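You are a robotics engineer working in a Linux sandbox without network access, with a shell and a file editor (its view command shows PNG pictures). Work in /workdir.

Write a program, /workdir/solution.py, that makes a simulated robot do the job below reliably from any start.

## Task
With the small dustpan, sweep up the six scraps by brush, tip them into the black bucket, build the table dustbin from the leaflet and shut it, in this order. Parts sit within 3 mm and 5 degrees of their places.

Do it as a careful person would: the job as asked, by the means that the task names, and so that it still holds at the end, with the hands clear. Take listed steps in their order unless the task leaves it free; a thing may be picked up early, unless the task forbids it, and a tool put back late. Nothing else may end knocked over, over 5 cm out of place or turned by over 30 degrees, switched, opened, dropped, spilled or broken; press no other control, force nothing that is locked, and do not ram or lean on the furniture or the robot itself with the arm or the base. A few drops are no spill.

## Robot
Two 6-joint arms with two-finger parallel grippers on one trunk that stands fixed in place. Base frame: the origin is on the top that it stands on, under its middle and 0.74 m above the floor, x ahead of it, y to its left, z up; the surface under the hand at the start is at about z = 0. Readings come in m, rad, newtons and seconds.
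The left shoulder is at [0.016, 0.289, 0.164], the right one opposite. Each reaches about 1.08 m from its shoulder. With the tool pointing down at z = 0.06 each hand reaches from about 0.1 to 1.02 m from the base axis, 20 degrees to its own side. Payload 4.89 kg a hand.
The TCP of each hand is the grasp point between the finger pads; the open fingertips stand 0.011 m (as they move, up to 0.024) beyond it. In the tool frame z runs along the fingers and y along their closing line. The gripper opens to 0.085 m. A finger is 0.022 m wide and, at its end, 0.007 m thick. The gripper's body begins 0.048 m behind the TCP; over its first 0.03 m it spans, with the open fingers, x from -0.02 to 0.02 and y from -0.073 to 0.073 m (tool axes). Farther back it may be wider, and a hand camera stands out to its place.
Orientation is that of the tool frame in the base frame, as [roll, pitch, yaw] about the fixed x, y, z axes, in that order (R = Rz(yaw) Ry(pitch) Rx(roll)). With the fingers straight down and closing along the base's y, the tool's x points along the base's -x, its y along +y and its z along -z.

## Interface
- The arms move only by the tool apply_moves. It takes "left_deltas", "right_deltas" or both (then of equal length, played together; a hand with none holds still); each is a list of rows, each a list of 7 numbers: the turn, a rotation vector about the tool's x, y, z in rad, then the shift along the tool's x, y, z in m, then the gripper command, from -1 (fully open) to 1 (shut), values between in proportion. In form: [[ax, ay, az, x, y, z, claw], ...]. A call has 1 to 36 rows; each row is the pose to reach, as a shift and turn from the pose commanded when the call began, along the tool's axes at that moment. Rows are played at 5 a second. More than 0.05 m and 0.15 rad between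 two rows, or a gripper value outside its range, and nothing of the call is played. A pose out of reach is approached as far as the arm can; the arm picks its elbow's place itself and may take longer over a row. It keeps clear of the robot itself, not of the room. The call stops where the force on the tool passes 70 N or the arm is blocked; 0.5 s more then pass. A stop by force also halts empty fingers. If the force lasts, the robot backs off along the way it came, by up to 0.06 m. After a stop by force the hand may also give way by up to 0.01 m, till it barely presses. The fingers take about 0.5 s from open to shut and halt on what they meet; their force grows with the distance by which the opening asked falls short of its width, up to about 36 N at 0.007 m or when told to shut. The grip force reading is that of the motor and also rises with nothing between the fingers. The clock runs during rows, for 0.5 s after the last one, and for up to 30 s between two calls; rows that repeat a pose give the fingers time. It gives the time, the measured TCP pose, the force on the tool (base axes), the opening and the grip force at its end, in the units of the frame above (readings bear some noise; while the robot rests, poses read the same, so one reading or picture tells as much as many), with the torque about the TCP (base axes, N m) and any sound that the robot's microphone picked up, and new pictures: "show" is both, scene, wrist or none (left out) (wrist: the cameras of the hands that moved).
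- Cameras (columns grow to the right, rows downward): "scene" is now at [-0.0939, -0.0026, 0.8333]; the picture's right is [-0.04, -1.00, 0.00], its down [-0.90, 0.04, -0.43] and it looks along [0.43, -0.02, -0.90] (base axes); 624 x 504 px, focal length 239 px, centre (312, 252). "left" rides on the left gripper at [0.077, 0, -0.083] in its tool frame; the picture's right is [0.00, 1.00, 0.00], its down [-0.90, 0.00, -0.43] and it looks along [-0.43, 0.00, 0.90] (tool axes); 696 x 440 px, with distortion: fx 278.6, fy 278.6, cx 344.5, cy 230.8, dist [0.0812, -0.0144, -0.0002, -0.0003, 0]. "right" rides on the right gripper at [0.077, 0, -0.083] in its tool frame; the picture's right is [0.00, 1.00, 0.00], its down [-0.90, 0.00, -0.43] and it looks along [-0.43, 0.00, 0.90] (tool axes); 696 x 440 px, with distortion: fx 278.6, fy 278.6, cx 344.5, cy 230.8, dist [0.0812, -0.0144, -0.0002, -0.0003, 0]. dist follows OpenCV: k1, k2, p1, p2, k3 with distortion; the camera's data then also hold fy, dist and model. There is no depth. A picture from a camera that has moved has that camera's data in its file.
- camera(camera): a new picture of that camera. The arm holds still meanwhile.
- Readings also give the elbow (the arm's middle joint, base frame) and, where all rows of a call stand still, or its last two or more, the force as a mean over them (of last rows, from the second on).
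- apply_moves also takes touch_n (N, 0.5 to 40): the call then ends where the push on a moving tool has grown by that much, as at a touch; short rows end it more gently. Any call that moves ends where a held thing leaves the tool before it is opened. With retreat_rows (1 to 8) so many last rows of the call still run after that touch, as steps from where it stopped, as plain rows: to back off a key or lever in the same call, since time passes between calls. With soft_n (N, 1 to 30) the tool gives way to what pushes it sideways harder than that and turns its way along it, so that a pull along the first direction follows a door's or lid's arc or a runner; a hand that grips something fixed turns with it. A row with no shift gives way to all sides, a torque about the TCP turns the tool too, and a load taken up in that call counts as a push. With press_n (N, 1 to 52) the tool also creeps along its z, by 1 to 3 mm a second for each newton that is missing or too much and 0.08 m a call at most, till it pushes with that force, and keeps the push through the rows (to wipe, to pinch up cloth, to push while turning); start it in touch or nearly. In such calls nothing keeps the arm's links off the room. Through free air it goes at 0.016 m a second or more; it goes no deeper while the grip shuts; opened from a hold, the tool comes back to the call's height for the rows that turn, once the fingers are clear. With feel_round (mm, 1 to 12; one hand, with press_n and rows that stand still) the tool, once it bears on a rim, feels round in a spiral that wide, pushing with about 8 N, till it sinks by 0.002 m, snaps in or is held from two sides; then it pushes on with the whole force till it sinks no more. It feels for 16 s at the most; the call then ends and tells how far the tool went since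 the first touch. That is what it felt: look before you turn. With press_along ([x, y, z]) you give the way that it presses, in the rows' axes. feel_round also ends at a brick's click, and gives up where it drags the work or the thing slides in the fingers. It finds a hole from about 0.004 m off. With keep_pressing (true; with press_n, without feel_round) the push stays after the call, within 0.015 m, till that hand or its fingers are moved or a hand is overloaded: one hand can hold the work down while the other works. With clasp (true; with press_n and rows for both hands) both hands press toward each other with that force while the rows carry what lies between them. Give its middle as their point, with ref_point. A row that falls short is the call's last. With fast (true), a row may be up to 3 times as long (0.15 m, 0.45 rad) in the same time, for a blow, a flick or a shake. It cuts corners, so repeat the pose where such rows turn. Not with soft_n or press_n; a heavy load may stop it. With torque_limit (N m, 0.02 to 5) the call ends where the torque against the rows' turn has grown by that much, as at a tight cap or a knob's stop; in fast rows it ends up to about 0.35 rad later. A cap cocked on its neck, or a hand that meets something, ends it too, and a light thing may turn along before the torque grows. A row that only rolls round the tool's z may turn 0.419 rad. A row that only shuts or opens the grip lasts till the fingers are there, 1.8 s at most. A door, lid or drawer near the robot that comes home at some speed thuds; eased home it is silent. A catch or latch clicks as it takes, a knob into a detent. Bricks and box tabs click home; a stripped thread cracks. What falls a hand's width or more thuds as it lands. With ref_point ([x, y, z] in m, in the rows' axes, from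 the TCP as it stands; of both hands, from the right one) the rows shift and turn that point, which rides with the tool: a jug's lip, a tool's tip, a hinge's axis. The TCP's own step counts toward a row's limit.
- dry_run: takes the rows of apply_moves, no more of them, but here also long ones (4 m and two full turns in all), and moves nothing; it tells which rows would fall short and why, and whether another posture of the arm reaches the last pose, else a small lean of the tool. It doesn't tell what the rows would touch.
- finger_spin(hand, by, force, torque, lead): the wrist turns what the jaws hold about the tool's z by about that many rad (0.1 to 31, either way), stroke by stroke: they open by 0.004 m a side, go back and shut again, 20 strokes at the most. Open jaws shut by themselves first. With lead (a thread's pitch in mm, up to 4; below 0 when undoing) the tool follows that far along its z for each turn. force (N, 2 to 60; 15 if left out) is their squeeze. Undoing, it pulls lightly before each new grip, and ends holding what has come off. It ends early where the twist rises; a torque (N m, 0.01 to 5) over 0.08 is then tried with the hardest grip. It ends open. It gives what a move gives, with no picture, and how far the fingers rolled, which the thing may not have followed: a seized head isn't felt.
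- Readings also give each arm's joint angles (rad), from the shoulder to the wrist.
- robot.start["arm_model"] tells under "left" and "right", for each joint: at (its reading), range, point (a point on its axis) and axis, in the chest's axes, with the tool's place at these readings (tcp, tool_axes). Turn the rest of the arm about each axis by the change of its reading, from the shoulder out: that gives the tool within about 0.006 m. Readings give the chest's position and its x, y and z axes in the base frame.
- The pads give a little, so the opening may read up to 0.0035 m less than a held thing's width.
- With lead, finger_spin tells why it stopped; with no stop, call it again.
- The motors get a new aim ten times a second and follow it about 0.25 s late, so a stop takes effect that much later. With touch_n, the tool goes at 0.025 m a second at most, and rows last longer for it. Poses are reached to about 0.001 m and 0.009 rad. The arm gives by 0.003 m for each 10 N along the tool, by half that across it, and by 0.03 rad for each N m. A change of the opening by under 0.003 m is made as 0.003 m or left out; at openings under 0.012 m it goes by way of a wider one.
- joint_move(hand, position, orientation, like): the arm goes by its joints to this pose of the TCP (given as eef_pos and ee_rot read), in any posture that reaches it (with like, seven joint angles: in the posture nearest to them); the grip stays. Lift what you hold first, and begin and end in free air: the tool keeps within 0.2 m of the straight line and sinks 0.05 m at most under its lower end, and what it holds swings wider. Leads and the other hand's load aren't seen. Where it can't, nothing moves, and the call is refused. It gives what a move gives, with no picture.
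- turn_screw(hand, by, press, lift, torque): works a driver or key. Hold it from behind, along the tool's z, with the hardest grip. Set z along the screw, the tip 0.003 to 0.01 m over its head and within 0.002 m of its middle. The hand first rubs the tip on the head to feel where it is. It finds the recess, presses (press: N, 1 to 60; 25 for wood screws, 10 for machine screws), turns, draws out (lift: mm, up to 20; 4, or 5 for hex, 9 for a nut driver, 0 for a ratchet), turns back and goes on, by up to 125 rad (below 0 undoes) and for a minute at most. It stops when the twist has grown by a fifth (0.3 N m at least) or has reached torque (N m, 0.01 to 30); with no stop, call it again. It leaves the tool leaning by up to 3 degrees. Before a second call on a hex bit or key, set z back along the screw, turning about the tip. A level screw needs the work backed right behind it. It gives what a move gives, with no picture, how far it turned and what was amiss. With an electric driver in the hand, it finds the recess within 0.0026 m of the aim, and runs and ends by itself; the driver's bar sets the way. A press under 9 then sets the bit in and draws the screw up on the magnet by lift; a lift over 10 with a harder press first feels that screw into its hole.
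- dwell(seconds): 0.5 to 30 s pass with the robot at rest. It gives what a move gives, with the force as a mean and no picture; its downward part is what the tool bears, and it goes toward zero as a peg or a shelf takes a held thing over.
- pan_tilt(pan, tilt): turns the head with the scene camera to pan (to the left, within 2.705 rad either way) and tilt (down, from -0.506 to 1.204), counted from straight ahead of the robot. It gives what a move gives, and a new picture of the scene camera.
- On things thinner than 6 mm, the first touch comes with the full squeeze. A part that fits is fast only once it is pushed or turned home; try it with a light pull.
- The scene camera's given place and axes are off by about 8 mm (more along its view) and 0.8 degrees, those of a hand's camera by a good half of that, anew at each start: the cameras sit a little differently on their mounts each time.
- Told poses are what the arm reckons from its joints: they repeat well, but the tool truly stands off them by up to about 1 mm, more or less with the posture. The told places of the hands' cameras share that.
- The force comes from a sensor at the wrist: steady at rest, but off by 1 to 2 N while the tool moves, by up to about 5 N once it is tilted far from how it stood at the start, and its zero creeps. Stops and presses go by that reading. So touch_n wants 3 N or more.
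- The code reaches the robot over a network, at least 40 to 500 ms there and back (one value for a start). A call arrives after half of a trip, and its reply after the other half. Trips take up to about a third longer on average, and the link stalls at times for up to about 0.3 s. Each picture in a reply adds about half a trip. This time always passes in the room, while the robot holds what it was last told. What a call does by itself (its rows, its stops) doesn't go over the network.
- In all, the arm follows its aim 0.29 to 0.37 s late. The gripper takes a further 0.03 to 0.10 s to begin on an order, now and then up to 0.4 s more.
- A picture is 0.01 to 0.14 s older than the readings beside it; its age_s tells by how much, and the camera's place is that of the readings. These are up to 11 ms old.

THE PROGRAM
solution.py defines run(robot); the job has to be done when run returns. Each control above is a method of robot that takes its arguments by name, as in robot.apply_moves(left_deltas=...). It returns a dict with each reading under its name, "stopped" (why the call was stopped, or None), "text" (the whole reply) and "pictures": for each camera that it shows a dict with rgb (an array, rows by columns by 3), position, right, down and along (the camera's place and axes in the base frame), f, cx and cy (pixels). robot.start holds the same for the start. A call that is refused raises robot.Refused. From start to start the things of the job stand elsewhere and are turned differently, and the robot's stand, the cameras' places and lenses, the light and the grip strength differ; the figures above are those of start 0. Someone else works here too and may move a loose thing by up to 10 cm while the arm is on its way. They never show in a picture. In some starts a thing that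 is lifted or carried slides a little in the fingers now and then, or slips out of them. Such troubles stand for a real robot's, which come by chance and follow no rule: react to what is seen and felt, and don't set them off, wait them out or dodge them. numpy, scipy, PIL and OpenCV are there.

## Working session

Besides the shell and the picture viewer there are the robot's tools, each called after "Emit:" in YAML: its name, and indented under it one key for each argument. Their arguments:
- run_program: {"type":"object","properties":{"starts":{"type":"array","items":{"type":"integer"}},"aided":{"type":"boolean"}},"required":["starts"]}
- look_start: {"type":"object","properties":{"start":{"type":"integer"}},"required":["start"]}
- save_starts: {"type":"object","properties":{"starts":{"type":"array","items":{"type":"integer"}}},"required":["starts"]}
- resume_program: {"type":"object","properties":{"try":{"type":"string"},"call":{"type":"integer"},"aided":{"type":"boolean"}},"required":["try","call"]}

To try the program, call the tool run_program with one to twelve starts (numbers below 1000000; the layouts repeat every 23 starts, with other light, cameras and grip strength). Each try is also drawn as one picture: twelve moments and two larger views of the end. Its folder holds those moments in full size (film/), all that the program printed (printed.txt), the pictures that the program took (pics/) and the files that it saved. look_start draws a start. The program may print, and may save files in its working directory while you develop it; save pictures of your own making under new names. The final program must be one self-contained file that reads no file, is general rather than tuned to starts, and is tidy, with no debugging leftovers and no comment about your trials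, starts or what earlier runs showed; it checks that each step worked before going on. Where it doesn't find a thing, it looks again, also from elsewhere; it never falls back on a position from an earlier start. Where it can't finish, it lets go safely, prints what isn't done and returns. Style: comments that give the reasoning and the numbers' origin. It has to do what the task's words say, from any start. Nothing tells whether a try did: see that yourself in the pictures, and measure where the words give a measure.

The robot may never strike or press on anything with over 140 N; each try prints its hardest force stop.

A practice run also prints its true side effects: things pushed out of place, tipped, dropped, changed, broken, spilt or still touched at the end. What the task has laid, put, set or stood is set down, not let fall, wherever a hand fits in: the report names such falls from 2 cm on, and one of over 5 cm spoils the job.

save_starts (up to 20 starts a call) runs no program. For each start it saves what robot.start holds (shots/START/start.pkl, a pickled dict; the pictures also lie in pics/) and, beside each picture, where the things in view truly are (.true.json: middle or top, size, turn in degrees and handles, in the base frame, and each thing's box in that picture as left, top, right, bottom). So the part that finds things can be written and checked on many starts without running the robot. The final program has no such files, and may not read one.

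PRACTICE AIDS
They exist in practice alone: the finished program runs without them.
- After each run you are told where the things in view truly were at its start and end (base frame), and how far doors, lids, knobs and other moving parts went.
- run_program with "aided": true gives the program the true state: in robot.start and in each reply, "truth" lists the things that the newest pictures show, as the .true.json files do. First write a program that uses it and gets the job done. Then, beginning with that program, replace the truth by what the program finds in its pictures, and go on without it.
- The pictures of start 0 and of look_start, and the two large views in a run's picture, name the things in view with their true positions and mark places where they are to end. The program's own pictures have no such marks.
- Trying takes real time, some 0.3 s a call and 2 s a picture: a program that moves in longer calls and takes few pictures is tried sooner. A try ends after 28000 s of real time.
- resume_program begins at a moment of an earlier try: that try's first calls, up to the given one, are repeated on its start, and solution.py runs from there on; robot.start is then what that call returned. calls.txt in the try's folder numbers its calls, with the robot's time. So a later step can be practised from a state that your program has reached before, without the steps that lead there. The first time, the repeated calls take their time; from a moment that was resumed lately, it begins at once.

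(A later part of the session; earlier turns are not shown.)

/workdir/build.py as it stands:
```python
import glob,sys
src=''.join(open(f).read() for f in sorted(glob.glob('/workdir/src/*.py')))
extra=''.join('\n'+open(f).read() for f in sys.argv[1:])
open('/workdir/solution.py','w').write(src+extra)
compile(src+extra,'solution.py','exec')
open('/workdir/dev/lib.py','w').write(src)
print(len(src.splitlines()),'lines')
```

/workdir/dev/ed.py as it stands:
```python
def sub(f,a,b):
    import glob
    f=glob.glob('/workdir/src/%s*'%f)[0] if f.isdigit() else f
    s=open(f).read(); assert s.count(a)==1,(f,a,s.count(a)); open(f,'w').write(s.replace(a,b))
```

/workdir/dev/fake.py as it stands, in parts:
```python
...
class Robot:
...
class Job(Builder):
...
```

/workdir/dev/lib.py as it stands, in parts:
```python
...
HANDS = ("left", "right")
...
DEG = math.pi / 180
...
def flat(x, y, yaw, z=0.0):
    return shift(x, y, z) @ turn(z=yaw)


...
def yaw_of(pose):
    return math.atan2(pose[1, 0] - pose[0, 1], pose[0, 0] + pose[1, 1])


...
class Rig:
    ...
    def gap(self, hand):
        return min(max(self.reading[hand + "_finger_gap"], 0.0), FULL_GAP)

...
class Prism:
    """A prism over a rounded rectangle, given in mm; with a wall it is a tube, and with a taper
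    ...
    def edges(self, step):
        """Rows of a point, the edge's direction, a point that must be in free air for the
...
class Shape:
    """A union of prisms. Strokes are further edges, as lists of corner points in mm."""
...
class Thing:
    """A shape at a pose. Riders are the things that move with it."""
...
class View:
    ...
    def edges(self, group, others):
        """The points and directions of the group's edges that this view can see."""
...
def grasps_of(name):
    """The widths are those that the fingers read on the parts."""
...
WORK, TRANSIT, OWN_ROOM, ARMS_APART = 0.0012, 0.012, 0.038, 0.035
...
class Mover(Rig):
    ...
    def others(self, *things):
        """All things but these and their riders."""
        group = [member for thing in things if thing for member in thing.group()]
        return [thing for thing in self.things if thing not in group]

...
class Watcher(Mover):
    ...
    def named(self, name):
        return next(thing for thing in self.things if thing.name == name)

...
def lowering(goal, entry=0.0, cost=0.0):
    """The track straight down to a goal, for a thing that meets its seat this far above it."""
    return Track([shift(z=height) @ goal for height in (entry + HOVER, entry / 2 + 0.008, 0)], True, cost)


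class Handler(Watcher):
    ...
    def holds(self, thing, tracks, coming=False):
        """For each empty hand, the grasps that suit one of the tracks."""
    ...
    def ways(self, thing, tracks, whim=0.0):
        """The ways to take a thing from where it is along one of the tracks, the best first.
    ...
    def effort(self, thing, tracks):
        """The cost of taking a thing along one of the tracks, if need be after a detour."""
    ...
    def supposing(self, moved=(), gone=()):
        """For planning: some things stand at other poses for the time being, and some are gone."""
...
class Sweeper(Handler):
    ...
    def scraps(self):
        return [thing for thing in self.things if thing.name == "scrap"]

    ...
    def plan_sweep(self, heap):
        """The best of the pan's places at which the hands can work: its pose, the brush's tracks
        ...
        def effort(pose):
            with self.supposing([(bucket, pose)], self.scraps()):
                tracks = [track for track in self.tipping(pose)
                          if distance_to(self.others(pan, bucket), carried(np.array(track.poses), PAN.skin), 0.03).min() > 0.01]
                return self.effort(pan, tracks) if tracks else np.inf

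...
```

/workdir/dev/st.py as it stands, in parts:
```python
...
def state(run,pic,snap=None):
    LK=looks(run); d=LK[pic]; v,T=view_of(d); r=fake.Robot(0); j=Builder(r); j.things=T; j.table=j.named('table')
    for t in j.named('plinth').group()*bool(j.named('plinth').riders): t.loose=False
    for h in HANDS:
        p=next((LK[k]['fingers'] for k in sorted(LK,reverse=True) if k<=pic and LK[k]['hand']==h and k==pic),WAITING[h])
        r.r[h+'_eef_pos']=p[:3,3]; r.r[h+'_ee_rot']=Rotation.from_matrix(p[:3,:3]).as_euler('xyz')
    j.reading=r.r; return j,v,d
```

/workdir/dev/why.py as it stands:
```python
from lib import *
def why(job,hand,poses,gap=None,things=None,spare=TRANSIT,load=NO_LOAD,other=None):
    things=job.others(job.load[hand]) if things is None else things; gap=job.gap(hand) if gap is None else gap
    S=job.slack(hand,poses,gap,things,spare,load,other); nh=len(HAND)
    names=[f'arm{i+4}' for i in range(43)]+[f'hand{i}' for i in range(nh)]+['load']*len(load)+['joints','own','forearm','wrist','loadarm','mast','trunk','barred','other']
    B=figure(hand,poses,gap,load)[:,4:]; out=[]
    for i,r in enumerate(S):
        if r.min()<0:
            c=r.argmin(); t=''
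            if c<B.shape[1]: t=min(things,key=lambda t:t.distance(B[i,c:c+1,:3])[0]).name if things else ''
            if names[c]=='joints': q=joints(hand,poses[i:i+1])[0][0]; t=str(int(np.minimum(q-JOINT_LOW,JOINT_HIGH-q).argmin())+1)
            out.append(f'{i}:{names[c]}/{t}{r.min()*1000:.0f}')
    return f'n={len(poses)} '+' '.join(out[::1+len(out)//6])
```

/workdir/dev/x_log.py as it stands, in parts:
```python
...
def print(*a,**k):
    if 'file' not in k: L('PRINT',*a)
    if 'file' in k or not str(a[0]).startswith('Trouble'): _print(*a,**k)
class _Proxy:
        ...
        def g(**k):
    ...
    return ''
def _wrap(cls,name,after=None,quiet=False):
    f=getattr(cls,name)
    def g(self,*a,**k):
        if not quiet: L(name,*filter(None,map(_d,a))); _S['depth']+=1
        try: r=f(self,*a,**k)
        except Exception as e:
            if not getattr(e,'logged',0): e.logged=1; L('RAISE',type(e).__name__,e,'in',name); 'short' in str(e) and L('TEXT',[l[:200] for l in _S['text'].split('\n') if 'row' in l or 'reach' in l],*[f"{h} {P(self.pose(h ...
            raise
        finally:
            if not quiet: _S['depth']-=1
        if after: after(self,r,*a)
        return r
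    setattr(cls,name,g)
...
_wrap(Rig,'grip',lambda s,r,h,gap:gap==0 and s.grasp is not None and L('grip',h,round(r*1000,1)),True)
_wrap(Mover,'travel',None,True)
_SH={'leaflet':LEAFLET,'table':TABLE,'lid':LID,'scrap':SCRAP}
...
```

```bash
cd /workdir; cat > dev/r.sh <<'EOF'
r () { W=${4:-150} ./lg ${RUN:-$(ls runs | tail -1 | cut -c1-3)}_start$1 | awk -F'[][ ]+' -v a=$2 -v b=$3 '$2>=a && $2<=b' | grep -v "RAISE\|\] lose\|\] find" | sed 's/^\[ *\([0-9]*\) *[0-9]*\]/\1/' | uniq; echo; }
EOF
. dev/r.sh; r 0 60 420 135 | grep -v "feel\|locate"
```

```text
72 scraps pic 15 [(212, -249), (196, -177), (330, -209), (258, -197), (280, -253), (296, -149)]
72 ==== 1 sweep the scraps into the bucket (real 243s)
72 set_up 0.0
72 bring pan
72 pick pan <left w18 c1.05 at[ 0. 120. 44.] lean0>
80 fu pan pic16 0.58/319 d[-0.6 -0.7 0. ] 0.4deg (300.9 -488.2 0.0 y37 t0.0) | T [ 1. -0. 0.] y37.0 t0
84 fu pan pic17 0.51/269 d[-0.4 0.1 0.2] 0.6deg (300.7 -488.2 1.1 y37 t0.8) | T [ 1. -0. -0.] y38.0 t0
86 hold pan pic18 0.85/226 0.85/226 d[-0. -0.1 0.1] r[-0.1 -0.1 0. ] (301.2 -488.5 25.6 y37 t0.7) | T [ 1. -1. 0.] y37.0 t0
86 put left to(140.6 -189.4 0.0 y75 t0.0)
87 DRY left hand would fall short: row 36 (row 36: joint 6 at its end (1 is at the shoulder); short by 0.009 m and 7.243 rad; an
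101 hold pan pic19 0.75/226 0.75/226 d[0. 0.6 0.1] r[-0.2 -0.2 0.3] (140.3 -191.4 24.7 y74 t0.2) | T [1. 1. 0.] y75.0 t1
107 fu pan pic20 0.59/319 d[0.5 0.1 0. ] 0.2deg (141.2 -189.0 0.0 y75 t0.0) | T [2. 0. 0.] y75.0 t0
107 brush_in 0.0
107 pick brush <right w34 c0.35 at[ 3. 0. 55.] lean15>
115 fu brush pic21 0.82/74 d[0.6 0.4 0. ] 0.3deg (435.1 -291.7 -0.0 y-10 t0.0) | T [-0. -0. 16.] y-10.0 t0
119 fu brush pic22 0.49/75 d[ 0.1 0.3 -0.2] 0.9deg (434.6 -292.0 -0.2 y-10 t1.0) | T [-0. 0. 16.] y-10.0 t0
121 hold brush pic23 0.83/70 0.84/70 d[-0.2 -0.2 -0.1] r[-0.2 -0.2 -0. ] (434.5 -291.3 24.6 y-10 t0.8) | T [ 0. -1. 17.] y-10.0 
141 fu pan pic26 0.55/881 d[1.2 0.1 0. ] 0.0deg (142.3 -188.9 0.0 y75 t0.0) | T [0. 0. 0.] y75.0 t0
141 scraps pic 26 [(-41, -83), (24, -48), (21, -113), (28, -187), (77, -137), (-27, -150)]
149 hold brush pic27 0.75/70 0.81/70 d[-0.3 0.1 -0.1] r[-0.2 -0.1 -0. ] (363.4 -236.4 35.6 y78 t0.3) | T [ 1. -1. 17.] y78.0 t1
156 stroke True
170 fu pan pic30 0.49/855 d[-1.7 0.4 0. ] 0.4deg (140.5 -189.2 0.0 y75 t0.0) | T [0. 1. 0.] y75.0 t0
170 scraps pic 30 [(-53, -59), (79, -137)]
177 hold brush pic31 0.79/70 0.81/70 d[-0.2 0.5 -0. ] r[-0. -0.2 -0. ] (225.6 -276.1 35.2 y29 t0.4) | T [-0. -1. 17.] y29.0 t1
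185 stroke True
200 fu pan pic34 0.49/850 d[-2.5 0.8 0. ] 0.1deg (138.1 -188.2 0.0 y75 t0.0) | T [1. 1. 0.] y75.0 t0
200 scraps pic 34 [(77, -140)]
208 hold brush pic35 0.76/70 0.82/70 d[-0.5 0.2 -0.2] r[ 0. -0.1 0. ] (344.1 -162.9 36.1 y108 t0.1) | T [-0. -0. 16.] y108.0 t1
215 stroke True
237 fu pan pic38 0.56/835 d[0.2 0.7 0. ] 0.1deg (138.3 -187.6 0.0 y75 t0.0) | T [0. 0. 0.] y75.0 t0
237 scraps pic 38 []
237 put_back brush
237 put right to(435.1 -291.7 -0.0 y-10 t0.0)
245 hold brush pic39 0.83/70 0.84/70 d[-0.2 0.1 -0.2] r[-0.1 -0.5 0. ] (435.2 -291.6 25.3 y-10 t0.4) | T [-0. -0. 17.] y-10.0 t1
251 fu brush pic40 0.81/74 d[-2.6 0.6 0. ] 1.1deg (432.5 -291.2 -0.0 y-9 t0.0) | T [-0. -1. 16.] y-9.0 t0
251 scan
296 fu pan pic51 0.54/1041 d[-0.7 1. 0. ] 0.1deg (137.5 -186.7 0.0 y75 t0.0) | T [ 1. -0. 0.] y75.0 t0
296 pan blots pic 51 [0.86, 0.44, 0.19, 0.15, 0.12, 0.03]
296 tip 0.0
296 bring bucket
296 pick bucket <left w3 c1.47 at[ -0. -48. 120.] lean3>
301 fu bucket pic52 0.69/155 d[0.5 0.3 0. ] 0.3deg (264.8 342.5 0.0 y2 t0.0) | T [-1. 0. 0.] y-178.0 t0
305 fu bucket pic53 0.70/124 d[ 0.4 -0.2 -0.1] 0.2deg (265.0 342.6 0.1 y2 t0.2) | T [-1. -0. -0.] y-178.0 t0
307 hold bucket pic54 0.92/119 0.93/119 d[0.1 0. 0.2] r[ 0.1 -0. -0. ] (264.9 342.5 24.7 y2 t0.1) | T [-1. -1. 0.] y-178.0 t0
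307 put left to(250.0 -210.0 0.0 y-133 t0.0)
315 hold bucket pic55 0.75/119 0.76/119 d[-0.1 1.6 -0. ] r[ 0.1 -0.1 0.1] (251.0 -209.7 24.8 y-134 t0.3) | T [-0. 2. 0.] y46.0 t
321 fu bucket pic56 0.76/153 d[0.7 0.3 0. ] 0.5deg (250.7 -209.7 0.0 y-133 t0.0) | T [-1. 1. 0.] y47.0 t0
321 pick pan <right w18 c1.02 at[ 0. 123. 44.] lean57>
329 fu pan pic57 0.55/215 d[-0.3 0.8 0. ] 0.2deg (137.4 -185.6 0.0 y75 t0.0) | T [ 1. -1. 0.] y75.0 t0
333 fu pan pic58 0.61/98 d[0.8 0.8 0.3] 0.4deg (138.2 -184.6 0.6 y75 t0.4) | T [ 1. -2. -0.] y75.0 t0
335 hold pan pic59 0.77/86 0.78/86 d[-0.1 -0.1 -0.3] r[ 0. -0.3 0. ] (138.1 -184.9 26.2 y75 t0.5) | T [ 1. -2. -0.] y75.0 t0
340 hold pan pic60 0.72/86 0.72/86 d[-0.1 0.4 -0.1] r[-0.4 -0.3 0.1] (257.1 -217.8 157.3 y-133 t8.3) | T [0. 1. 0.] y-133.0 t8
340 fu bucket pic60 0.73/51 d[-2.7 1.7 0. ] 2.7deg (248.0 -208.0 0.0 y-130 t0.0) | T [ 2. -1. 0.] y47.0 t0
341 HEARD thud, thud
343 put_back pan
351 bring pan
364 pick pan <left w18 c1.34 at[ 0. 120. 44.] lean0>
368 DRY left hand would fall short: row 36 (row 36: the arm would meet the robot's body; short by 0.031 m and 0.0 rad; no clear 
369 DRY left hand would fall short: row 36 (row 36: the arm would meet the robot's body; short by 0.031 m and 0.0 rad; no clear 
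370 DRY left hand would fall short: row 36 (row 36: the arm would meet the robot's body; short by 0.031 m and 0.0 rad; no clear 
371 DRY left hand would fall short: row 36 (row 36: the arm would meet the robot's body; short by 0.031 m and 0.0 rad; no clear 
371 PRINT Trouble: the left hand finds no way to [ 0.02 -0.16 0.11].
371 pick pan <left w18 c1.45 at[ 0. 120. 44.] lean0>
372 DRY left hand would fall short: row 36 (row 36: the arm would meet the robot's body; short by 0.031 m and 0.0 rad; no clear 
373 DRY left hand would fall short: row 36 (row 36: the arm would meet the robot's body; short by 0.031 m and 0.0 rad; no clear 
374 DRY left hand would fall short: row 36 (row 36: the arm would meet the robot's body; short by 0.031 m and 0.0 rad; no clear 
375 DRY left hand would fall short: row 36 (row 36: the arm would meet the robot's body; short by 0.031 m and 0.0 rad; no clear 
375 PRINT Trouble: the left hand finds no way to [ 0.02 -0.16 0.11].
387 fu pan pic66 0.54/1029 d[-0.3 0.6 0. ] 0.1deg (136.7 -187.3 -0.0 y74 t0.0) | T [ 1. -0. 0.] y75.0 t0
387 pan blots pic 66 [0.17, 0.14, 0.11, 0.1, 0.02, 0.02]
387 scan
```

```bash
cd /workdir; . dev/r.sh; r 3 70 135 135 | grep -v "feel\|locate\|hold\|DRY"; r 4 95 170 135 | grep -v "feel\|locate\|hold\|DRY"; grep -h "pan blots" runs/055_start*/log.txt | sed 's/.*pic//' | cut -c1-32 | paste - - - - 
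```

```text
74 scraps pic 15 [(151, -237), (125, -167), (263, -183), (189, -181), (217, -231), (221, -127)]
74 ==== 1 sweep the scraps into the bucket (real 255s)
74 set_up 0.0
74 bring pan
74 pick pan <left w18 c1.16 at[ -0. 117. 44.] lean15>
74 PRINT Trouble: the left hand finds no way to [ 0.24 -0.36 0.11].
74 pick pan <left w18 c1.28 at[ -0. 117. 44.] lean15>
85 fu pan pic16 0.66/205 d[2.5 1.9 0. ] 0.4deg (181.1 -432.7 -0.0 y-37 t0.0) | T [-2. -3. 0.] y-37.0 t0
87 fu pan pic17 0.65/202 d[ 0.1 -0.3 0. ] 0.0deg (181.2 -433.0 -0.0 y-37 t0.0) | T [-3. -3. 0.] y-37.0 t0
91 fu pan pic18 0.60/54 d[-0.2 -0.4 0.3] 0.7deg (181.0 -433.7 1.2 y-38 t0.6) | T [-3. -2. -0.] y-37.0 t0
93 put left to(55.3 -202.3 0.0 y90 t0.0)
108 fu pan pic22 0.59/224 d[-0.9 -0.7 0. ] 0.5deg (54.4 -203.7 -0.0 y89 t0.0) | T [ 4. -2. 0.] y89.0 t0
108 brush_in 0.0
108 PRINT Trouble: no hand can take the brush as it is needed.
108 brush_in 0.25
108 PRINT Trouble: no hand can take the brush as it is needed.
108 set_up 0.0
108 bring pan
108 pick pan <right w18 c0.27 at[ 0. 123. 44.] lean15>
118 fu pan pic23 0.53/179 d[ 3.3 -0.7 0. ] 0.7deg (57.8 -203.4 -0.0 y90 t0.0) | T [ 1. -1. 0.] y89.0 t0
120 fu pan pic24 0.51/198 d[-0.8 -0.4 0. ] 0.4deg (57.0 -204.3 -0.0 y90 t0.0) | T [ 1. -1. 0.] y89.0 t0
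124 fu pan pic25 0.61/98 d[-2.6 0.1 -0.1] 1.2deg (54.8 -203.7 1.6 y90 t1.2) | T [ 4. -0. 0.] y89.0 t0
126 put right to(55.3 -202.3 0.0 y90 t0.0)
135 fu pan pic28 0.60/215 d[-0.5 0.3 0. ] 0.2deg (54.9 -201.8 -0.0 y90 t0.0) | T [5. 0. 0.] y90.0 t0
135 brush_in 0.0
135 PRINT Trouble: no hand can take the brush as it is needed.
135 brush_in 0.25
135 PRINT Trouble: no hand can take the brush as it is needed.
135 PRINT Stopped: no hand can take the brush as it is needed
135 END real 504s cpu 101 rss 421

98 fu plinth pic20 0.58/484 d[-0.1 -0.7 0. ] 0.0deg (209.9 -160.7 -0.0 y109 t0.0) | T [-1. -0. -0.] y109.0 t0
98 bring pan
98 pick pan <right w18 c1.16 at[ -0. 129. 43.] lean30>
98 PRINT Trouble: the right hand finds no way to [ 0.12 -0.63 0.1 ].
98 pick pan <right w18 c1.19 at[ -0. 129. 43.] lean30>
98 PRINT Trouble: the right hand finds no way to [ 0.12 -0.63 0.1 ].
98 bring pan
98 pick pan <right w18 c1.16 at[ -0. 129. 43.] lean30>
98 PRINT Trouble: the right hand finds no way to [ 0.12 -0.63 0.1 ].
98 pick pan <right w18 c1.24 at[ -0. 129. 43.] lean30>
101 PRINT Trouble: the right hand finds no way to [ 0.12 -0.63 0.1 ].
101 set_up 0.25
101 bring pan
101 pick pan <right w18 c1.16 at[ -0. 129. 43.] lean30>
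108 fu pan pic21 0.59/229 d[-0.7 -0.2 0. ] 0.1deg (214.7 -658.9 -0.0 y75 t0.0) | T [0. 0. 0.] y75.0 t0
112 fu pan pic22 0.41/188 d[-1.6 0.8 0.6] 0.7deg (212.6 -659.7 0.3 y75 t0.6) | T [ 2. 1. -0.] y75.0 t0
114 put right to(136.9 -672.5 0.0 y-60 t0.0)
127 fu pan pic26 0.58/235 d[2.2 0.9 0. ] 0.5deg (139.6 -672.2 -0.0 y-59 t0.0) | T [-4. -2. 0.] y-60.0 t0
127 pick pan <right w3 c2.10 at[54. 79. 46.] lean15>
132 fu pan pic27 0.60/295 d[-2.1 -1.5 0. ] 0.4deg (137.1 -673.1 -0.0 y-60 t0.0) | T [-2. -0. 0.] y-60.0 t0
136 fu pan pic28 0.59/209 d[ 0.3 0.3 -0.3] 1.0deg (137.6 -673.4 1.1 y-60 t0.9) | T [-2. -1. 0.] y-60.0 t0
138 put right to(117.7 -284.0 0.0 y60 t0.0)
150 fu pan pic31 0.58/296 d[ 1.2 -0.2 0. ] 0.2deg (118.8 -284.5 0.0 y60 t0.0) | T [ 1. -1. 0.] y60.0 t0
150 brush_in 0.0
150 PRINT Trouble: no hand can take the brush as it is needed.
150 brush_in 0.25
150 PRINT Trouble: no hand can take the brush as it is needed.
150 set_up 0.0
150 bring pan
150 pick pan <right w18 c0.51 at[ 0. 138. 44.] lean15>
155 fu pan pic32 0.58/338 d[ 0. -0. 0.] 0.2deg (118.9 -284.3 0.0 y60 t0.0) | T [ 1. -1. 0.] y60.0 t0
159 fu pan pic33 0.57/261 d[-0.7 -0.2 0.6] 0.8deg (118.7 -284.1 1.2 y60 t0.6) | T [ 2. -1. -0.] y60.0 t0
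161 put right to(117.7 -284.0 0.0 y60 t0.0)
170 fu pan pic36 0.57/336 d[ 0.8 -0.4 0. ] 0.1deg (118.5 -284.5 -0.0 y60 t0.0) | T [ 1. -1. 0.] y60.0 t0
170 brush_in 0.0
170 PRINT Trouble: no hand can take the brush as it is needed.
170 brush_in 0.25
170 PRINT Trouble: no hand can take the brush as it is needed.
170 PRINT Stopped: no hand can take the brush as it is needed
170 END real 776s cpu 228 rss 416

 51 [0.86, 0.44, 0.19, 0.15, 0.1	 66 [0.17, 0.14, 0.11, 0.1, 0.02	 52 [0.74, 0.62, 0.3, 0.16]	 73 [0.33, 0.16, 0.15, 0.15, 0.0
 69 []	 78 [0.84, 0.43, 0.17]	 98 [0.2, 0.17, 0.11, 0.11, 0.09	 58 [0.79, 0.48, 0.19, 0.17, 0.1
 80 [0.86, 0.44, 0.23, 0.2, 0.16	 67 [0.74, 0.47, 0.18, 0.03]	 84 [0.17, 0.16, 0.15, 0.12, 0.0	 55 [0.45, 0.42, 0.2, 0.15, 0.15
 69 [0.72, 0.43, 0.42, 0.39]	 78 [0.72, 0.43, 0.43, 0.38]	 87 [0.67, 0.44, 0.44, 0.42]	 97 [0.7, 0.45, 0.4, 0.38]
 106 [0.7, 0.48, 0.41, 0.41]	 117 [0.52, 0.24, 0.22, 0.21, 0.	 126 [0.7, 0.47, 0.45, 0.39]	 136 [0.73, 0.47, 0.43, 0.41]
 145 [0.71, 0.4, 0.4, 0.39]	 155 [0.69, 0.42, 0.4, 0.34]	 165 [0.73, 0.46, 0.44, 0.36]	 56 [0.76, 0.74, 0.21, 0.2, 0.1,
 72 [0.15, 0.13, 0.1, 0.08]	 59 [0.91, 0.34, 0.27, 0.22, 0.1	 79 [0.16, 0.16, 0.15, 0.11, 0.1	 70 [0.83, 0.83, 0.66, 0.26, 0.0
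 86 [0.15, 0.13, 0.09, 0.09, 0.0	 70 [0.71, 0.39, 0.31, 0.25, 0.1	 96 [0.2, 0.19, 0.17, 0.17, 0.17	
```

```bash
cd /workdir; cat dev/st.py dev/lk.py; ls runs/055_start3; tail -3 runs/055_start3/calls.txt | cut -c1-300
```

```text
# a Builder in the state of a recorded look
from lk import *
import fake
def state(run,pic,snap=None):
    LK=looks(run); d=LK[pic]; v,T=view_of(d); r=fake.Robot(0); j=Builder(r); j.things=T; j.table=j.named('table')
    for t in j.named('plinth').group()*bool(j.named('plinth').riders): t.loose=False
    for h in HANDS:
        p=next((LK[k]['fingers'] for k in sorted(LK,reverse=True) if k<=pic and LK[k]['hand']==h and k==pic),WAITING[h])
        r.r[h+'_eef_pos']=p[:3,3]; r.r[h+'_ee_rot']=Rotation.from_matrix(p[:3,:3]).as_euler('xyz')
    j.reading=r.r; return j,v,d
import sys,glob,json,pickle; sys.path.insert(0,'/workdir/dev')
from lib import *
SH={'leaflet':LEAFLET,'table':TABLE,'lid':LID,'scrap':SCRAP}
TN={'bin plinth':'plinth','bin shell':'shell','black bucket':'bucket','liner hoop':'hoop','lid collar':'collar','small dustpan':'pan','hand brush':'brush','small bag roll':'roll','charcoal pod':'pod','brush comb':'comb','brush hook':'hook','label clip':'label'}
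def looks(run):
    run=sorted(glob.glob("/workdir/runs/%s*"%run))[0 if "start" in run else -1]; out=[]
    with open(run+'/looks.pkl','rb') as f:
        while True:
            try: out.append(pickle.load(f))
            except EOFError: break
    F=[f for f in sorted(glob.glob(run+'/pics/*.png'),key=lambda f:int(f.split('/')[-1].split('_')[0])) if not f.split('/')[-1].startswith('000')]
    for d,f in zip(out[::-1],F[::-1]): d['file']=f
    return {d['pic']:d for d in out}
def view_of(d):
    p=json.load(open(d['file'][:-3]+'json')); p['rgb']=cv2.imread(d['file'])[...,::-1].copy()
    v=View(p,d['camera'],Thing('f',gripper_shape(d['gap']),d['fingers']),d['body'])
    T=[Thing(n,SH[n] if n in SH else KINDS[n].shape,p.copy()) for n,p,_ in d['things']]
    for t,(_,_,r) in zip(T,d['things']): t.riders=[T[i] for i in r]
    return v,T
def true_mid(d,t):
    c=[x for x in d['truth'] if TN.get(x['name'])==t.name]
    return min(c,key=lambda x:norm(np.array(x['centre'])-t.middle())) if c else None
def draw(v,things,centre,half=110,zoom=3,gamma=0.6,others=()):
    im=cv2.resize((255*(v.rgb[...,::-1]/255.)**gamma).astype('u1'),None,fx=zoom,fy=zoom,interpolation=cv2.INTER_CUBIC)
    for t,c in things:
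        pts,_=v.edges([t],[x for x,_ in things if x.name!=t.name]+[o for o in others if o.name!='table'])
        for u in (v.pixels(pts)+0.5)*zoom-0.5: cv2.circle(im,tuple(np.rint(u).astype(int)),1,c,-1)
    u=(v.pixels(centre)*zoom).astype(int); H=half*zoom; im=cv2.copyMakeBorder(im,H,H,H,H,cv2.BORDER_CONSTANT)
    return im[u[1]:u[1]+2*H,u[0]:u[0]+2*H]
calls.txt
film
film.png
log.txt
looks.pkl
pics
printed.txt
snap1.pkl
solution.py
133 326.1 s apply_moves
134 328.8 s apply_moves
135 329.1 s camera
```

```bash
cd /workdir; cat > /tmp/e2.py <<'EOF'
import sys; sys.path.insert(0,'/workdir/dev')
from ed import sub
f='/workdir/dev/x_log.py'
sub(f,"def _wrap(cls,name,after=None,quiet=False):","""def _dump(job,name,a,k):
    T=[]; SN={id(v):n for n,v in globals().items() if isinstance(v,Shape)}
    def enc(x):
        if isinstance(x,Thing):
            if not any(x is t for t in T): T.append(x)
            return ('@T',[x is t for t in T].index(True))
        if isinstance(x,tuple) and hasattr(x,'_fields'): return ('@N',type(x).__name__,[enc(v) for v in x])
        if isinstance(x,(list,tuple)): return ('@L',type(x).__name__,[enc(v) for v in x])
        if isinstance(x,dict): return ('@D',[(enc(a),enc(b)) for a,b in x.items() if not (isinstance(a,str) and a in ('robot','pictures','truth'))])
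        return x if isinstance(x,(np.ndarray,np.generic,int,float,str,bool)) else None
    d=dict(job=enc(vars(job)),name=name,a=enc(a),k=enc(k)); d['T']=[]
    for t in T: d['T'].append((t.name,SN.get(id(t.shape)),t.pose,t.loose,enc(t.riders)))
    f=f"at{_S['calls']}_{name}.pkl"
    if not _os.path.exists(f): _pickle.dump(d,open(f,'wb'))
def _wrap(cls,name,after=None,quiet=False):""")
sub(f,"        except Exception as e:\n","        except Exception as e:\n            if not getattr(e,'logged',0): _dump(self,name,a,k)\n")
sub(f,"_wrap(Mover,'travel',None,True)","_wrap(Mover,'travel',None,True); _wrap(Handler,'take',None,True)")
open('/workdir/dev/st.py','a').write('''
def load(run,tag):
    import lib
    f=glob.glob(f'/workdir/runs/{run}/at{tag}*.pkl')[0]; d=pickle.load(open(f,'rb'))
    T=[Thing(n,getattr(lib,s) if s else Shape([Prism(200,180,0,150)]),p) for n,s,p,_,_ in d['T']]
    def dec(x):
        if not isinstance(x,tuple): return x
        if x[0]=='@T': return T[x[1]]
        if x[0]=='@N': return getattr(lib,x[1])(*map(dec,x[2]))
        if x[0]=='@L': return (list if x[1]=='list' else tuple)(map(dec,x[2]))
        return {dec(a):dec(b) for a,b in x[1]}
    for t,(_,_,_,loose,r) in zip(T,d['T']): t.loose=loose; t.riders=dec(r)
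    r=fake.Robot(0); j=fake.Job(r,0); vars(j).update(dec(d['job'])); r.r=j.reading; j.true=np.array([t.pose[:3,3] for t in j.scraps()]).reshape(-1,3)
    for h in HANDS: r.width[h]=j.gap(h) if j.load[h] else 0
    return j,d['name'],dec(d['a']),dec(d['k'])
''')
EOF
python3 /tmp/e2.py; cat > /tmp/t1.py <<'EOF'
import sys; sys.path.insert(0,'/workdir/dev')
from st import *
from why import why
for run,pic,pan in (('055_start3',22,flat(0.0553,-0.2023,math.pi/2)),('055_start4',31,flat(0.1177,-0.284,60*DEG))):
    j,v,d=state(run,pic); heap=np.array([t.pose[:3,3] for t in j.scraps()]); brush=j.named('brush')
    pose,tracks,met=j.plan_sweep(heap); print(pose[:2,3],yaw_of(pose)/DEG,[t.name for t in met])
    for gone in ([],j.scraps()):
      with j.supposing([(j.named('pan'),pose)],gone):
        here=[lowering(brush.pose)]
        print('effort',j.effort(brush,tracks),{h:len(g) for h,g in j.holds(brush,here,True).items()},{h:len(g) for h,g in j.holds(brush,tracks).items()},len(j.ways(brush,tracks)))
EOF
cd dev; python3 /tmp/t1.py
```

```text
[ 0.05533334 -0.20233333] 90.0 []
effort 3.1165714988653432 {'left': 0, 'right': 0} {'left': 0, 'right': 32} 0
effort 3.1165714988653432 {'left': 0, 'right': 0} {'left': 0, 'right': 32} 0Traceback (most recent call last):
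  File "/tmp/t1.py", line 6, in <module>
    pose,tracks,met=j.plan_sweep(heap); print(pose[:2,3],yaw_of(pose)/DEG,[t.name for t in met])
    ^^^^^^^^^^^^^^^
TypeError: cannot unpack non-iterable NoneType object
```

```bash
cd /workdir; cat > /tmp/t1.py <<'EOF'
import sys; sys.path.insert(0,'/workdir/dev')
from st import *
from why import why
for run,pic in (('055_start3',22),('055_start4',31)):
    j,v,d=state(run,pic); brush=j.named('brush'); G=grasps_of('brush'); print(brush.pose[:3,3],j.table.pose[:3,3],yaw_of(j.table.pose)/DEG,j.named('leaflet').pose[:3,3])
    for h in HANDS: print(h,why(j,h,np.array([brush.pose@g.pose for g in G]),np.array([g.opening for g in G]),j.others(brush),WORK))
EOF
cd dev; python3 /tmp/t1.py; grep -h "locate brush" ../runs/055_start[34]/log.txt
```

```text
[ 4.34540940e-01 -2.91596279e-01 -6.23193053e-34] [-0.003  0.03   0.   ] 0.0 [0.61500001 0.015      0.        ]
left n=56 0:arm34/table-149 10:arm40/table-153 20:hand43/table-52 30:arm34/table-149 40:hand43/table-52 50:hand18/table-52
right n=56 0:hand14/table-97 10:arm40/table-153 20:hand43/table-52 30:hand3/table-117 40:hand43/table-52 50:hand18/table-52
[ 0.38588369 -0.44390289  0.00113418] [-0.036 -0.123  0.   ] 0.0 [ 0.56699997 -0.15899999  0.        ]
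left n=56 0:arm34/table-154 10:arm35/table-153 20:hand39/table-41 30:arm34/table-154 40:arm34/table-50 50:hand18/table-38
right n=56 0:hand14/table-81 10:arm41/table-143 20:wrist/-106 30:hand3/table-128 40:wrist/-45 50:wrist/-106
[  60    94]  locate brush 0.64 (434.5 -291.6 0.0 y-10 t0.0)  | true-mid [ 0. -0. 16.] y-10.0 t0
[  60    86]  locate brush 0.63 (385.9 -443.9 1.1 y-10 t3.0)  | true-mid [-1.  1. 15.] y-10.0 t0
```

```bash
cd /workdir; cat > /tmp/t1.py <<'EOF'
import pickle,glob,numpy as np
for s in range(12):
    print(s,[ (pickle.load(open(f,'rb'))['things'][0][1][:2,3]*1000).round().tolist() for f in glob.glob(f'/workdir/runs/048_start{s}/snap2.pkl')+glob.glob(f'/workdir/runs/055_start{s}/snap1.pkl')])
EOF
python3 /tmp/t1.py; sed -n 1,113p src/40_shapes.py | grep -n "class Shape" -A52
```

```text
0 [[306.0, 27.0]]
1 [[321.0, 75.0], [306.0, 75.0]]
2 [[321.0, 27.0], [306.0, 27.0]]
3 [[324.0, 30.0], [-3.0, 30.0]]
4 [[291.0, -123.0], [-36.0, -123.0]]
5 [[306.0, 129.0]]
6 [[321.0, 126.0], [309.0, 126.0]]
7 [[315.0, -72.0], [306.0, -72.0]]
8 [[321.0, -21.0], [309.0, -21.0]]
9 [[321.0, -72.0], [306.0, -72.0]]
10 [[321.0, -72.0], [309.0, -72.0]]
11 [[324.0, 27.0], [309.0, 27.0]]
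71:class Shape:
72-    """A union of prisms. Strokes are further edges, as lists of corner points in mm."""
73-
74-    def __init__(self, prisms, strokes=(), step=0.004):
75-        solids = [prism for prism in prisms if prism.role != "recess"]
76-        into = inverse(np.array([prism.frame for prism in solids]))
77-        self.axes = into[:, :3, :3].transpose(2, 1, 0).reshape(3, -1).astype("f4")
78-        self.origins = into[:, :3, 3].T.astype("f4")
79-        self.half = np.array([prism.half for prism in solids], "f4").T
80-        self.corner = np.array([prism.corner for prism in solids], "f4")
81-        self.wall = np.array([prism.wall or 9.0 for prism in solids], "f4")
82-        self.slope = np.array([prism.taper / prism.half[2] / 2 for prism in solids], "f4")
83-        self.footprints = [prism.skin(min(2 * step, 0.012)) for prism in solids]
84-        rows = [prism.edges(step) for prism in prisms if prism.role != "plain"]
85-        for stroke in strokes:
86-            for a, b in itertools.pairwise(np.array(stroke, float) * MM):
87-                rows += [[(a + t * (b - a), (b - a) / norm(b - a), UP, 0 * UP)] for t in spread(norm(b - a), step)]
88-        rows = np.concatenate(rows) if rows else np.zeros((0, 4, 3))
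89-        self.points, self.tangents, _, self.normals = rows[self.distance(rows[:, 2]) > 0].transpose(1, 0, 2)
90-        self.skin = np.concatenate(self.footprints)
91-        both = np.concatenate([self.skin, self.points])
92-        self.low, self.high = both.min(0), both.max(0)
93-        self.middle = (self.low + self.high) / 2
94-        self.radius = norm(both - self.middle).max() + 0.003
95-
96-    def distance(self, points):
97-        """Signed distance of points, given in the shape's frame."""
98-        local = (points.astype("f4") @ self.axes).reshape(len(points), 3, len(self.wall)) + self.origins
99-        x, y, z = (np.abs(local) - self.half).transpose(1, 0, 2)
100-        inset = self.slope * np.clip(self.half[2] - local[:, 2], 0, 2 * self.half[2])
101-        across = outside(x + self.corner, y + self.corner) - self.corner + inset
102-        return outside(np.maximum(across, -self.wall - across), z).min(1)
103-
104-
105-def outside(a, b):
106-    """Signed distance from the corner a <= 0, b <= 0."""
107-    return np.sqrt(np.maximum(a, 0) ** 2 + np.maximum(b, 0) ** 2) + np.minimum(np.maximum(a, b), 0)
108-
109-
110-def mirrored(stroke):
111-    return [stroke, [(-x, y, z) for x, y, z in stroke]]
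112-
113-
```

```bash
cd /workdir; cat > /tmp/e2.py <<'EOF'
import sys; sys.path.insert(0,'/workdir/dev')
from ed import sub
sub('41','''# The table has walls just behind its far and left edges.
TABLE = Shape([Prism(800, 1300, -20, 0, role="recess"), Prism(200, 1600, 0, 1000, x=500, role="plain"),
               Prism(1200, 200, 0, 1000, y=750, role="plain")], step=0.012)
''','''# The table has walls 15 mm behind its far and left edges; the arms keep off as if they stood at the edges.
TABLE, WALLS = (Shape([Prism(800, 1300, -20, 0, role="recess"), Prism(200, 1600, 0, 1000, x=500 + behind, role="plain"),
                       Prism(1200, 200, 0, 1000, y=750 + behind, role="plain")], step=0.012) for behind in (15, 0))
''')
sub('62','Thing("table", TABLE, chart.places','Thing("table", WALLS, chart.places')
EOF
python3 /tmp/e2.py; sed -i "s/'table':TABLE/'table':WALLS/" dev/lk.py dev/x_log.py; grep -n TABLE dev/sv.py; python3 build.py; . dev/r.sh; r 11 285 352 135 | grep -v "feel\|DRY"; r 6 600 665 150 | grep -v "DRY"; r 2 690 830 150 | grep -v "DRY"
```

```text
55:    SH={'leaflet':LEAFLET,'table':TABLE,'lid':LID}
2567 lines
300 fu pan pic58 0.54/1045 d[-0.2 -1.5 0. ] 0.1deg (334.2 -324.5 0.0 y-165 t0.0) | T [-1. 2. 0.] y-165.0 t0
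300 pan blots pic 58 [0.79, 0.48, 0.19, 0.17, 0.16, 0.14, 0.04]
300 tip 0.0
300 bring bucket
300 pick bucket <left w3 c1.37 at[ 2. 48. 120.] lean15>
305 fu bucket pic59 0.79/187 d[-0.7 0.1 0. ] 0.1deg (231.3 440.8 -0.0 y-74 t0.0) | T [-0. -1. 0.] y105.0 t0
310 PRINT Trouble: the fingers did not close as they should on the bucket.
323 locate bucket 0.82 (239.6 363.5 0.0 y-75 t0.0) | T [-1. -1. -0.] y105.0 t0
323 pick bucket <left w3 c1.36 at[ 0. 48. 120.] lean3>
328 fu bucket pic63 0.79/151 d[ 0.7 -0.2 0. ] 0.0deg (240.3 363.3 0.0 y-75 t0.0) | T [-1. -0. -0.] y105.0 t0
332 fu bucket pic64 0.66/125 d[0.7 0.2 0.3] 0.4deg (241.3 363.8 0.2 y-76 t0.3) | T [-1. 0. -0.] y105.0 t0
334 hold bucket pic65 0.83/122 0.82/122 d[ 0.2 -0. 0.4] r[-0.3 -0. 0.1] (240.9 363.3 25.0 y-76 t0.3) | T [-1. -0. 0.] y104.0 t0
334 put left to(310.0 -180.0 0.0 y60 t0.0)
336 STOPPED stopped in row 8 (left hand): the held thing left the tool; the commanded pose is now the measured one
336 HEARD thud
336 PRINT Trouble: the left hand stopped in row 8 (left hand): the held thing left the tool; the commanded pose is now the measu
350 locate bucket 0.43 (23.1 372.8 0.0 y-131 t0.0) | T [322. 15. -1.] y106.0 t77
350 PRINT Trouble: no hand can take the bucket as it is needed.
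350 tip 0.25
350 bring bucket
350 PRINT Trouble: no hand can take the bucket as it is needed.
350 scan

607 fu bucket pic115 0.87/154 d[ 1.3 -0.7 0. ] 0.2deg (301.0 -60.1 0.0 y-150 t0.0) | T [-1. 0. 0.] y30.0 t0
611 fu bucket pic116 0.84/113 d[ 0. -0.6 0.1] 0.3deg (301.3 -61.1 0.2 y-150 t0.2) | T [-0. -0. -0.] y30.0 t0
613 hold bucket pic117 0.88/114 0.88/114 d[0.2 0.3 0.3] r[-0.3 0. 0. ] (300.7 -60.1 24.7 y-150 t0.2) | T [0. 0. 0.] y30.0 t0
613 put left to(261.1 100.5 46.0 y-90 t0.0) plinth
618 hold bucket pic118 0.87/114 0.90/114 d[0.9 1.7 1.1] r[-1.2 0. 0.3] (258.6 99.8 173.5 y-90 t1.0) | T [-1. 0. 1.] y90.0 t1
618 sight 0.73/294 0.73/294 d[-0.1 0.4] 0.2deg | T [ 0. 0. -0.] y90.0 t0
620 hold bucket pic119 0.88/114 0.90/114 d[0.9 1.8 1.2] r[-1.4 0.1 0.2] (261.0 101.2 174.8 y-90 t0.3) | T [-0. -0. 0.] y91.0 t0
620 sight 0.78/339 0.77/339 d[-0.1 0.4] 0.1deg | T [ 0. 0. -0.] y90.0 t0
624 feel left True left [-0.8 -0.8 -4.3] F [1. 0. 1.]
636 fu plinth pic122 0.59/815 d[0.1 0.1 0. ] 0.1deg (261.2 100.6 -0.0 y-90 t0.0) | T [-0. 0. -0.] y90.0 t0
636 fu bucket pic122 0.78/467 d[0. 1.1 0. ] 0.4deg (261.3 101.7 46.0 y-89 t0.1) | T [-0. 0. -0.] y91.0 t0
636 sits True [-1.1 0. 0. ]
636 ==== 7 lay the hoop on (real 1279s)
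636 seat hoop 0.01
636 pick hoop <left w4 c1.61 at[ -0. -52. 29.] lean0>
641 fu hoop pic123 0.73/261 d[-0.2 0.5 0. ] 0.1deg (405.0 251.7 -0.0 y-82 t0.0) | T [-0. 0. 0.] y-82.0 t0
645 fu hoop pic124 0.71/181 d[ 0.1 -0.5 -0.1] 0.2deg (405.2 251.6 -0.1 y-82 t0.1) | T [-0. 0. 0.] y-82.0 t0
647 hold hoop pic125 0.81/159 0.81/159 d[-0.3 0. -0.1] r[ 0. -0.1 -0.1] (404.9 251.8 24.9 y-81 t0.2) | T [0. 0. 0.] y-82.0 t0
647 put left to(261.2 100.6 157.5 y-90 t0.0) plinth bucket
650 STOPPED stopped in row 11 (left hand): the held thing left the tool; the commanded pose is now the measured one
650 PRINT Trouble: the left hand stopped in row 11 (left hand): the held thing left the tool; the commanded pose is now the measured one.
663 fu plinth pic128 0.61/1075 d[ 0. -0.2 0. ] 0.1deg (261.3 100.4 -0.0 y-90 t0.0) | T [-0. 1. -0.] y90.0 t0
663 fu hoop pic128 0.55/573 d[-0.9 -3.7 -6.1] 3.4deg (260.3 97.0 143.9 y-90 t3.4) | T [ 48. 193. -144.] y-33.0 t180
663 sits False [ 3.7 -0.9 -6.1]
663 PRINT Trouble: no hand can take the hoop as it is needed.
663 seat hoop 0.01
663 PRINT Trouble: no hand can take the hoop as it is needed.
663 PRINT Stopped: no hand can take the hoop as it is needed

692 fu plinth pic130 0.40/878 d[-0.3 -0.9 0. ] 0.7deg (217.0 -1.0 0.0 y-124 t0.0) | T [ 1. 1. -0.] y-125.0 t0
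692 fu bucket pic130 0.51/388 d[ 0.1 -0.1 -1.8] 1.1deg (216.3 -0.5 44.2 y-125 t1.0) | T [1. 1. 2.] y55.0 t0
692 sits True [ 0.1 0.1 -1.8]
692 ==== 7 lay the hoop on (real 1399s)
692 seat hoop 0.01
692 pick hoop <left w4 c1.54 at[ 0. 52. 29.] lean0>
697 fu hoop pic131 0.56/264 d[0.2 0.9 0. ] 0.1deg (401.0 170.8 0.0 y70 t0.0) | T [-0. -1. 0.] y-110.0 t0
701 fu hoop pic132 0.62/181 d[-0.9 0.4 0.2] 0.3deg (400.5 170.8 0.4 y70 t0.4) | T [ 1. -1. -0.] y-110.0 t0
703 hold hoop pic133 0.63/149 0.65/149 d[ 0.1 -0.1 0.3] r[-0.2 -0.1 0.1] (400.4 170.6 24.7 y70 t0.2) | T [ 1. -1. 0.] y-110.0 t0
703 put left to(217.0 -1.0 157.5 y-124 t0.0) plinth bucket
709 hold hoop pic134 0.50/149 0.56/149 d[-0.4 -0.7 0.3] r[-0.3 0.4 -0.4] (216.2 -0.9 185.7 y-124 t0.6) | T [ 1. -0. -1.] y55.0 t1
709 fu bucket pic134 0.78/48 d[-0.2 -0.2 0. ] 0.1deg (215.0 -0.1 44.2 y-125 t1.0) | T [2. 1. 2.] y55.0 t0
709 sight 0.40/234 0.47/235 0.78/48 d[-1. 0.7] 0.1deg | T [ 2. 0. -0.] y-125.0 t0
712 feel left True left [-0.3 -0.1 -4.4] F [-1. 1. 0.]
714 hold hoop pic135 0.47/149 0.56/149 d[-0.2 -1. 0.2] r[-0.2 0.2 -0.4] (215.4 0.4 184.7 y-125 t0.1) | T [ 1. 1. -1.] y55.0 t1
714 fu bucket pic135 0.66/41 d[-0.5 -0.6 0. ] 0.2deg (215.5 1.2 44.2 y-125 t1.0) | T [ 2. -1. 2.] y55.0 t0
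714 sight 0.48/234 0.48/234 0.66/41 d[-0.3 2.4] 0.3deg | T [ 1. -1. -0.] y-125.0 t0
717 feel left True left [ 0.1 0.5 -4.2] F [0. 1. 0.]
719 hold hoop pic136 0.47/149 0.53/149 d[-0.1 -0.8 -1. ] r[ 1. 0.5 -0.3] (214.4 0.3 186.3 y-125 t1.5) | T [ 1. -0. -1.] y55.0 t1
719 fu bucket pic136 0.68/40 d[-0.1 0. 0. ] 0.1deg (215.2 0.3 44.2 y-125 t1.0) | T [2. 0. 2.] y55.0 t0
719 sight 0.42/237 0.53/240 0.68/40 d[-0.9 0.8] 0.0deg | T [ 2. 0. -0.] y-125.0 t0
722 feel left True left [-0. -0.6 -4.5] F [-0. 0. 0.]
724 hold hoop pic137 0.48/149 0.54/149 d[-0.6 -0.6 0.6] r[-0.6 -1.2 -0.3] (215.9 1.1 183.4 y-125 t2.6) | T [ 0. 1. -0.] y55.0 t2
724 fu bucket pic137 0.66/53 d[-0.9 -0.3 0. ] 0.1deg (214.8 0.0 44.2 y-125 t1.0) | T [2. 1. 2.] y55.0 t0
724 sight 0.51/229 0.53/230 0.66/53 d[-0.6 0.8] 0.6deg | T [ 2. 0. -0.] y-125.0 t0
726 hold hoop pic138 0.40/149 0.52/149 d[-0.2 -0.9 0.2] r[-0.2 1. -0.1] (215.3 0.8 185.7 y-125 t2.1) | T [-0. 0. -1.] y54.0 t1
726 fu bucket pic138 0.63/52 d[-1. -1.3 0. ] 0.0deg (214.2 -0.9 44.2 y-125 t1.0) | T [3. 1. 2.] y55.0 t0
726 sight 0.44/235 0.44/235 0.63/52 d[-1. 0.9] 0.3deg | T [ 2. 0. -0.] y-125.0 t0
729 feel left True left [-0.4 -0. -5.1] F [-0. 1. 0.]
731 hold hoop pic139 0.39/149 0.51/149 d[ 0. 0.3 -0.7] r[0.8 1.1 0.1] (216.9 -2.0 186.0 y-125 t1.1) | T [-1. 1. -1.] y55.0 t1
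731 fu bucket pic139 0.68/51 d[-0.2 -0.1 0. ] 0.1deg (215.8 1.7 44.2 y-125 t1.0) | T [ 1. -1. 2.] y55.0 t0
731 sight 0.51/248 0.52/248 0.68/51 d[-0.3 2.3] 0.3deg | T [ 1. -1. -0.] y-125.0 t0
733 hold hoop pic140 0.53/149 0.52/149 d[-1. -0.4 -0.4] r[ 0.3 0.6 -0.6] (214.2 1.9 184.4 y-124 t0.6) | T [ 1. 1. -0.] y55.0 t1
733 fu bucket pic140 0.76/45 d[-0.2 0. 0. ] 0.1deg (215.3 0.6 44.2 y-125 t1.0) | T [ 2. -0. 2.] y55.0 t0
733 sight 0.55/248 0.55/248 0.76/45 d[-0.8 1.1] 0.1deg | T [ 2. -0. -0.] y-125.0 t0
736 feel left True left [-0.6 -0.3 -4.5] F [-1. 1. 0.]
737 PRINT Trouble: the hoop does not go down into its place.
742 feel left True left [ -1. 0.2 -10.7] F [-0. 1. 0.]
758 locate hoop 0.55 (401.1 169.1 -0.0 y70 t0.0) | T [ 1. -0. 0.] y-110.0 t0
758 pick hoop <left w4 c1.59 at[ 0. 52. 29.] lean0>
763 fu hoop pic144 0.59/278 d[ 0.3 -0.9 0. ] 0.2deg (401.4 168.2 -0.0 y70 t0.0) | T [1. 1. 0.] y-110.0 t0
767 fu hoop pic145 0.60/185 d[-0.2 0.1 0.1] 0.2deg (401.6 168.0 0.4 y69 t0.4) | T [0. 1. 1.] y-110.0 t0
769 hold hoop pic146 0.49/149 0.64/149 SLID d[-0.4 0. 4.2] r[ 0.8 -0.2 0.1] (401.3 167.8 21.2 y69 t0.4) | T [ 1. 1. -0.] y-110.0 t1
769 put left to(217.0 -1.0 157.5 y-124 t0.0) plinth bucket
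772 STOPPED stopped in row 25 (left hand): the held thing left the tool; the commanded pose is now the measured one
772 HEARD thud
772 PRINT Trouble: the left hand stopped in row 25 (left hand): the held thing left the tool; the commanded pose is now the measured one.
787 locate hoop 0.42 (438.0 -16.7 0.0 y147 t0.0) | T [-0. 1. 5.] y146.0 t175
787 pick hoop <right w4 c1.82 at[62. -0. 29.] lean0>
795 fu hoop pic150 0.59/288 d[-0.2 -1.1 0. ] 1.1deg (437.9 -17.8 0.0 y146 t0.0) | T [0. 2. 5.] y146.0 t175
799 fu hoop pic151 0.64/193 d[-0.1 -1.6 0.3] 1.8deg (437.6 -19.5 0.6 y146 t2.2) | T [0. 2. 6.] y145.0 t178
801 hold hoop pic152 0.85/156 0.85/156 d[-0.1 0. 0.4] r[ 0.4 0.2 -0.1] (437.6 -19.7 23.7 y146 t1.7) | T [1. 3. 6.] y146.0 t178
801 put right to(217.0 -1.0 158.5 y-124 t0.0) plinth bucket
806 hold hoop pic153 0.72/156 0.75/156 d[-0.2 0.3 -0.3] r[-0.2 1.9 -0. ] (217.1 -0.2 185.4 y-124 t2.3) | T [-2. 0. 7.] y-124.0 t178
806 fu bucket pic153 0.62/51 d[0.5 1.3 0. ] 0.6deg (218.2 0.9 44.2 y-124 t1.0) | T [-1. -0. 2.] y55.0 t0
806 sight 0.61/282 0.61/294 0.62/51 d[1.4 0.2] 0.2deg | T [-0. 1. -0.] y-125.0 t0
812 feel right True left [-0.3 -0.4 -6.1] F [-0. 0. 2.]
827 fu plinth pic156 0.39/1055 d[ 1. -0. 0.] 0.2deg (218.0 -1.0 0.0 y-125 t0.0) | T [-0. 1. -0.] y-125.0 t0
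827 fu hoop pic156 0.55/742 d[ 3.2 2.7 -2.5] 0.9deg (221.3 1.7 147.5 y-124 t0.8) | T [-1. 0. 3.] y-124.0 t180
827 sits False [-4. 1.1 -2.5]
827 PRINT Trouble: the hoop does not sit in its place.
827 PRINT Trouble: no hand can take the hoop as it is needed.
827 seat hoop 0.01
827 PRINT Trouble: no hand can take the hoop as it is needed.
827 PRINT Stopped: no hand can take the hoop as it is needed
```

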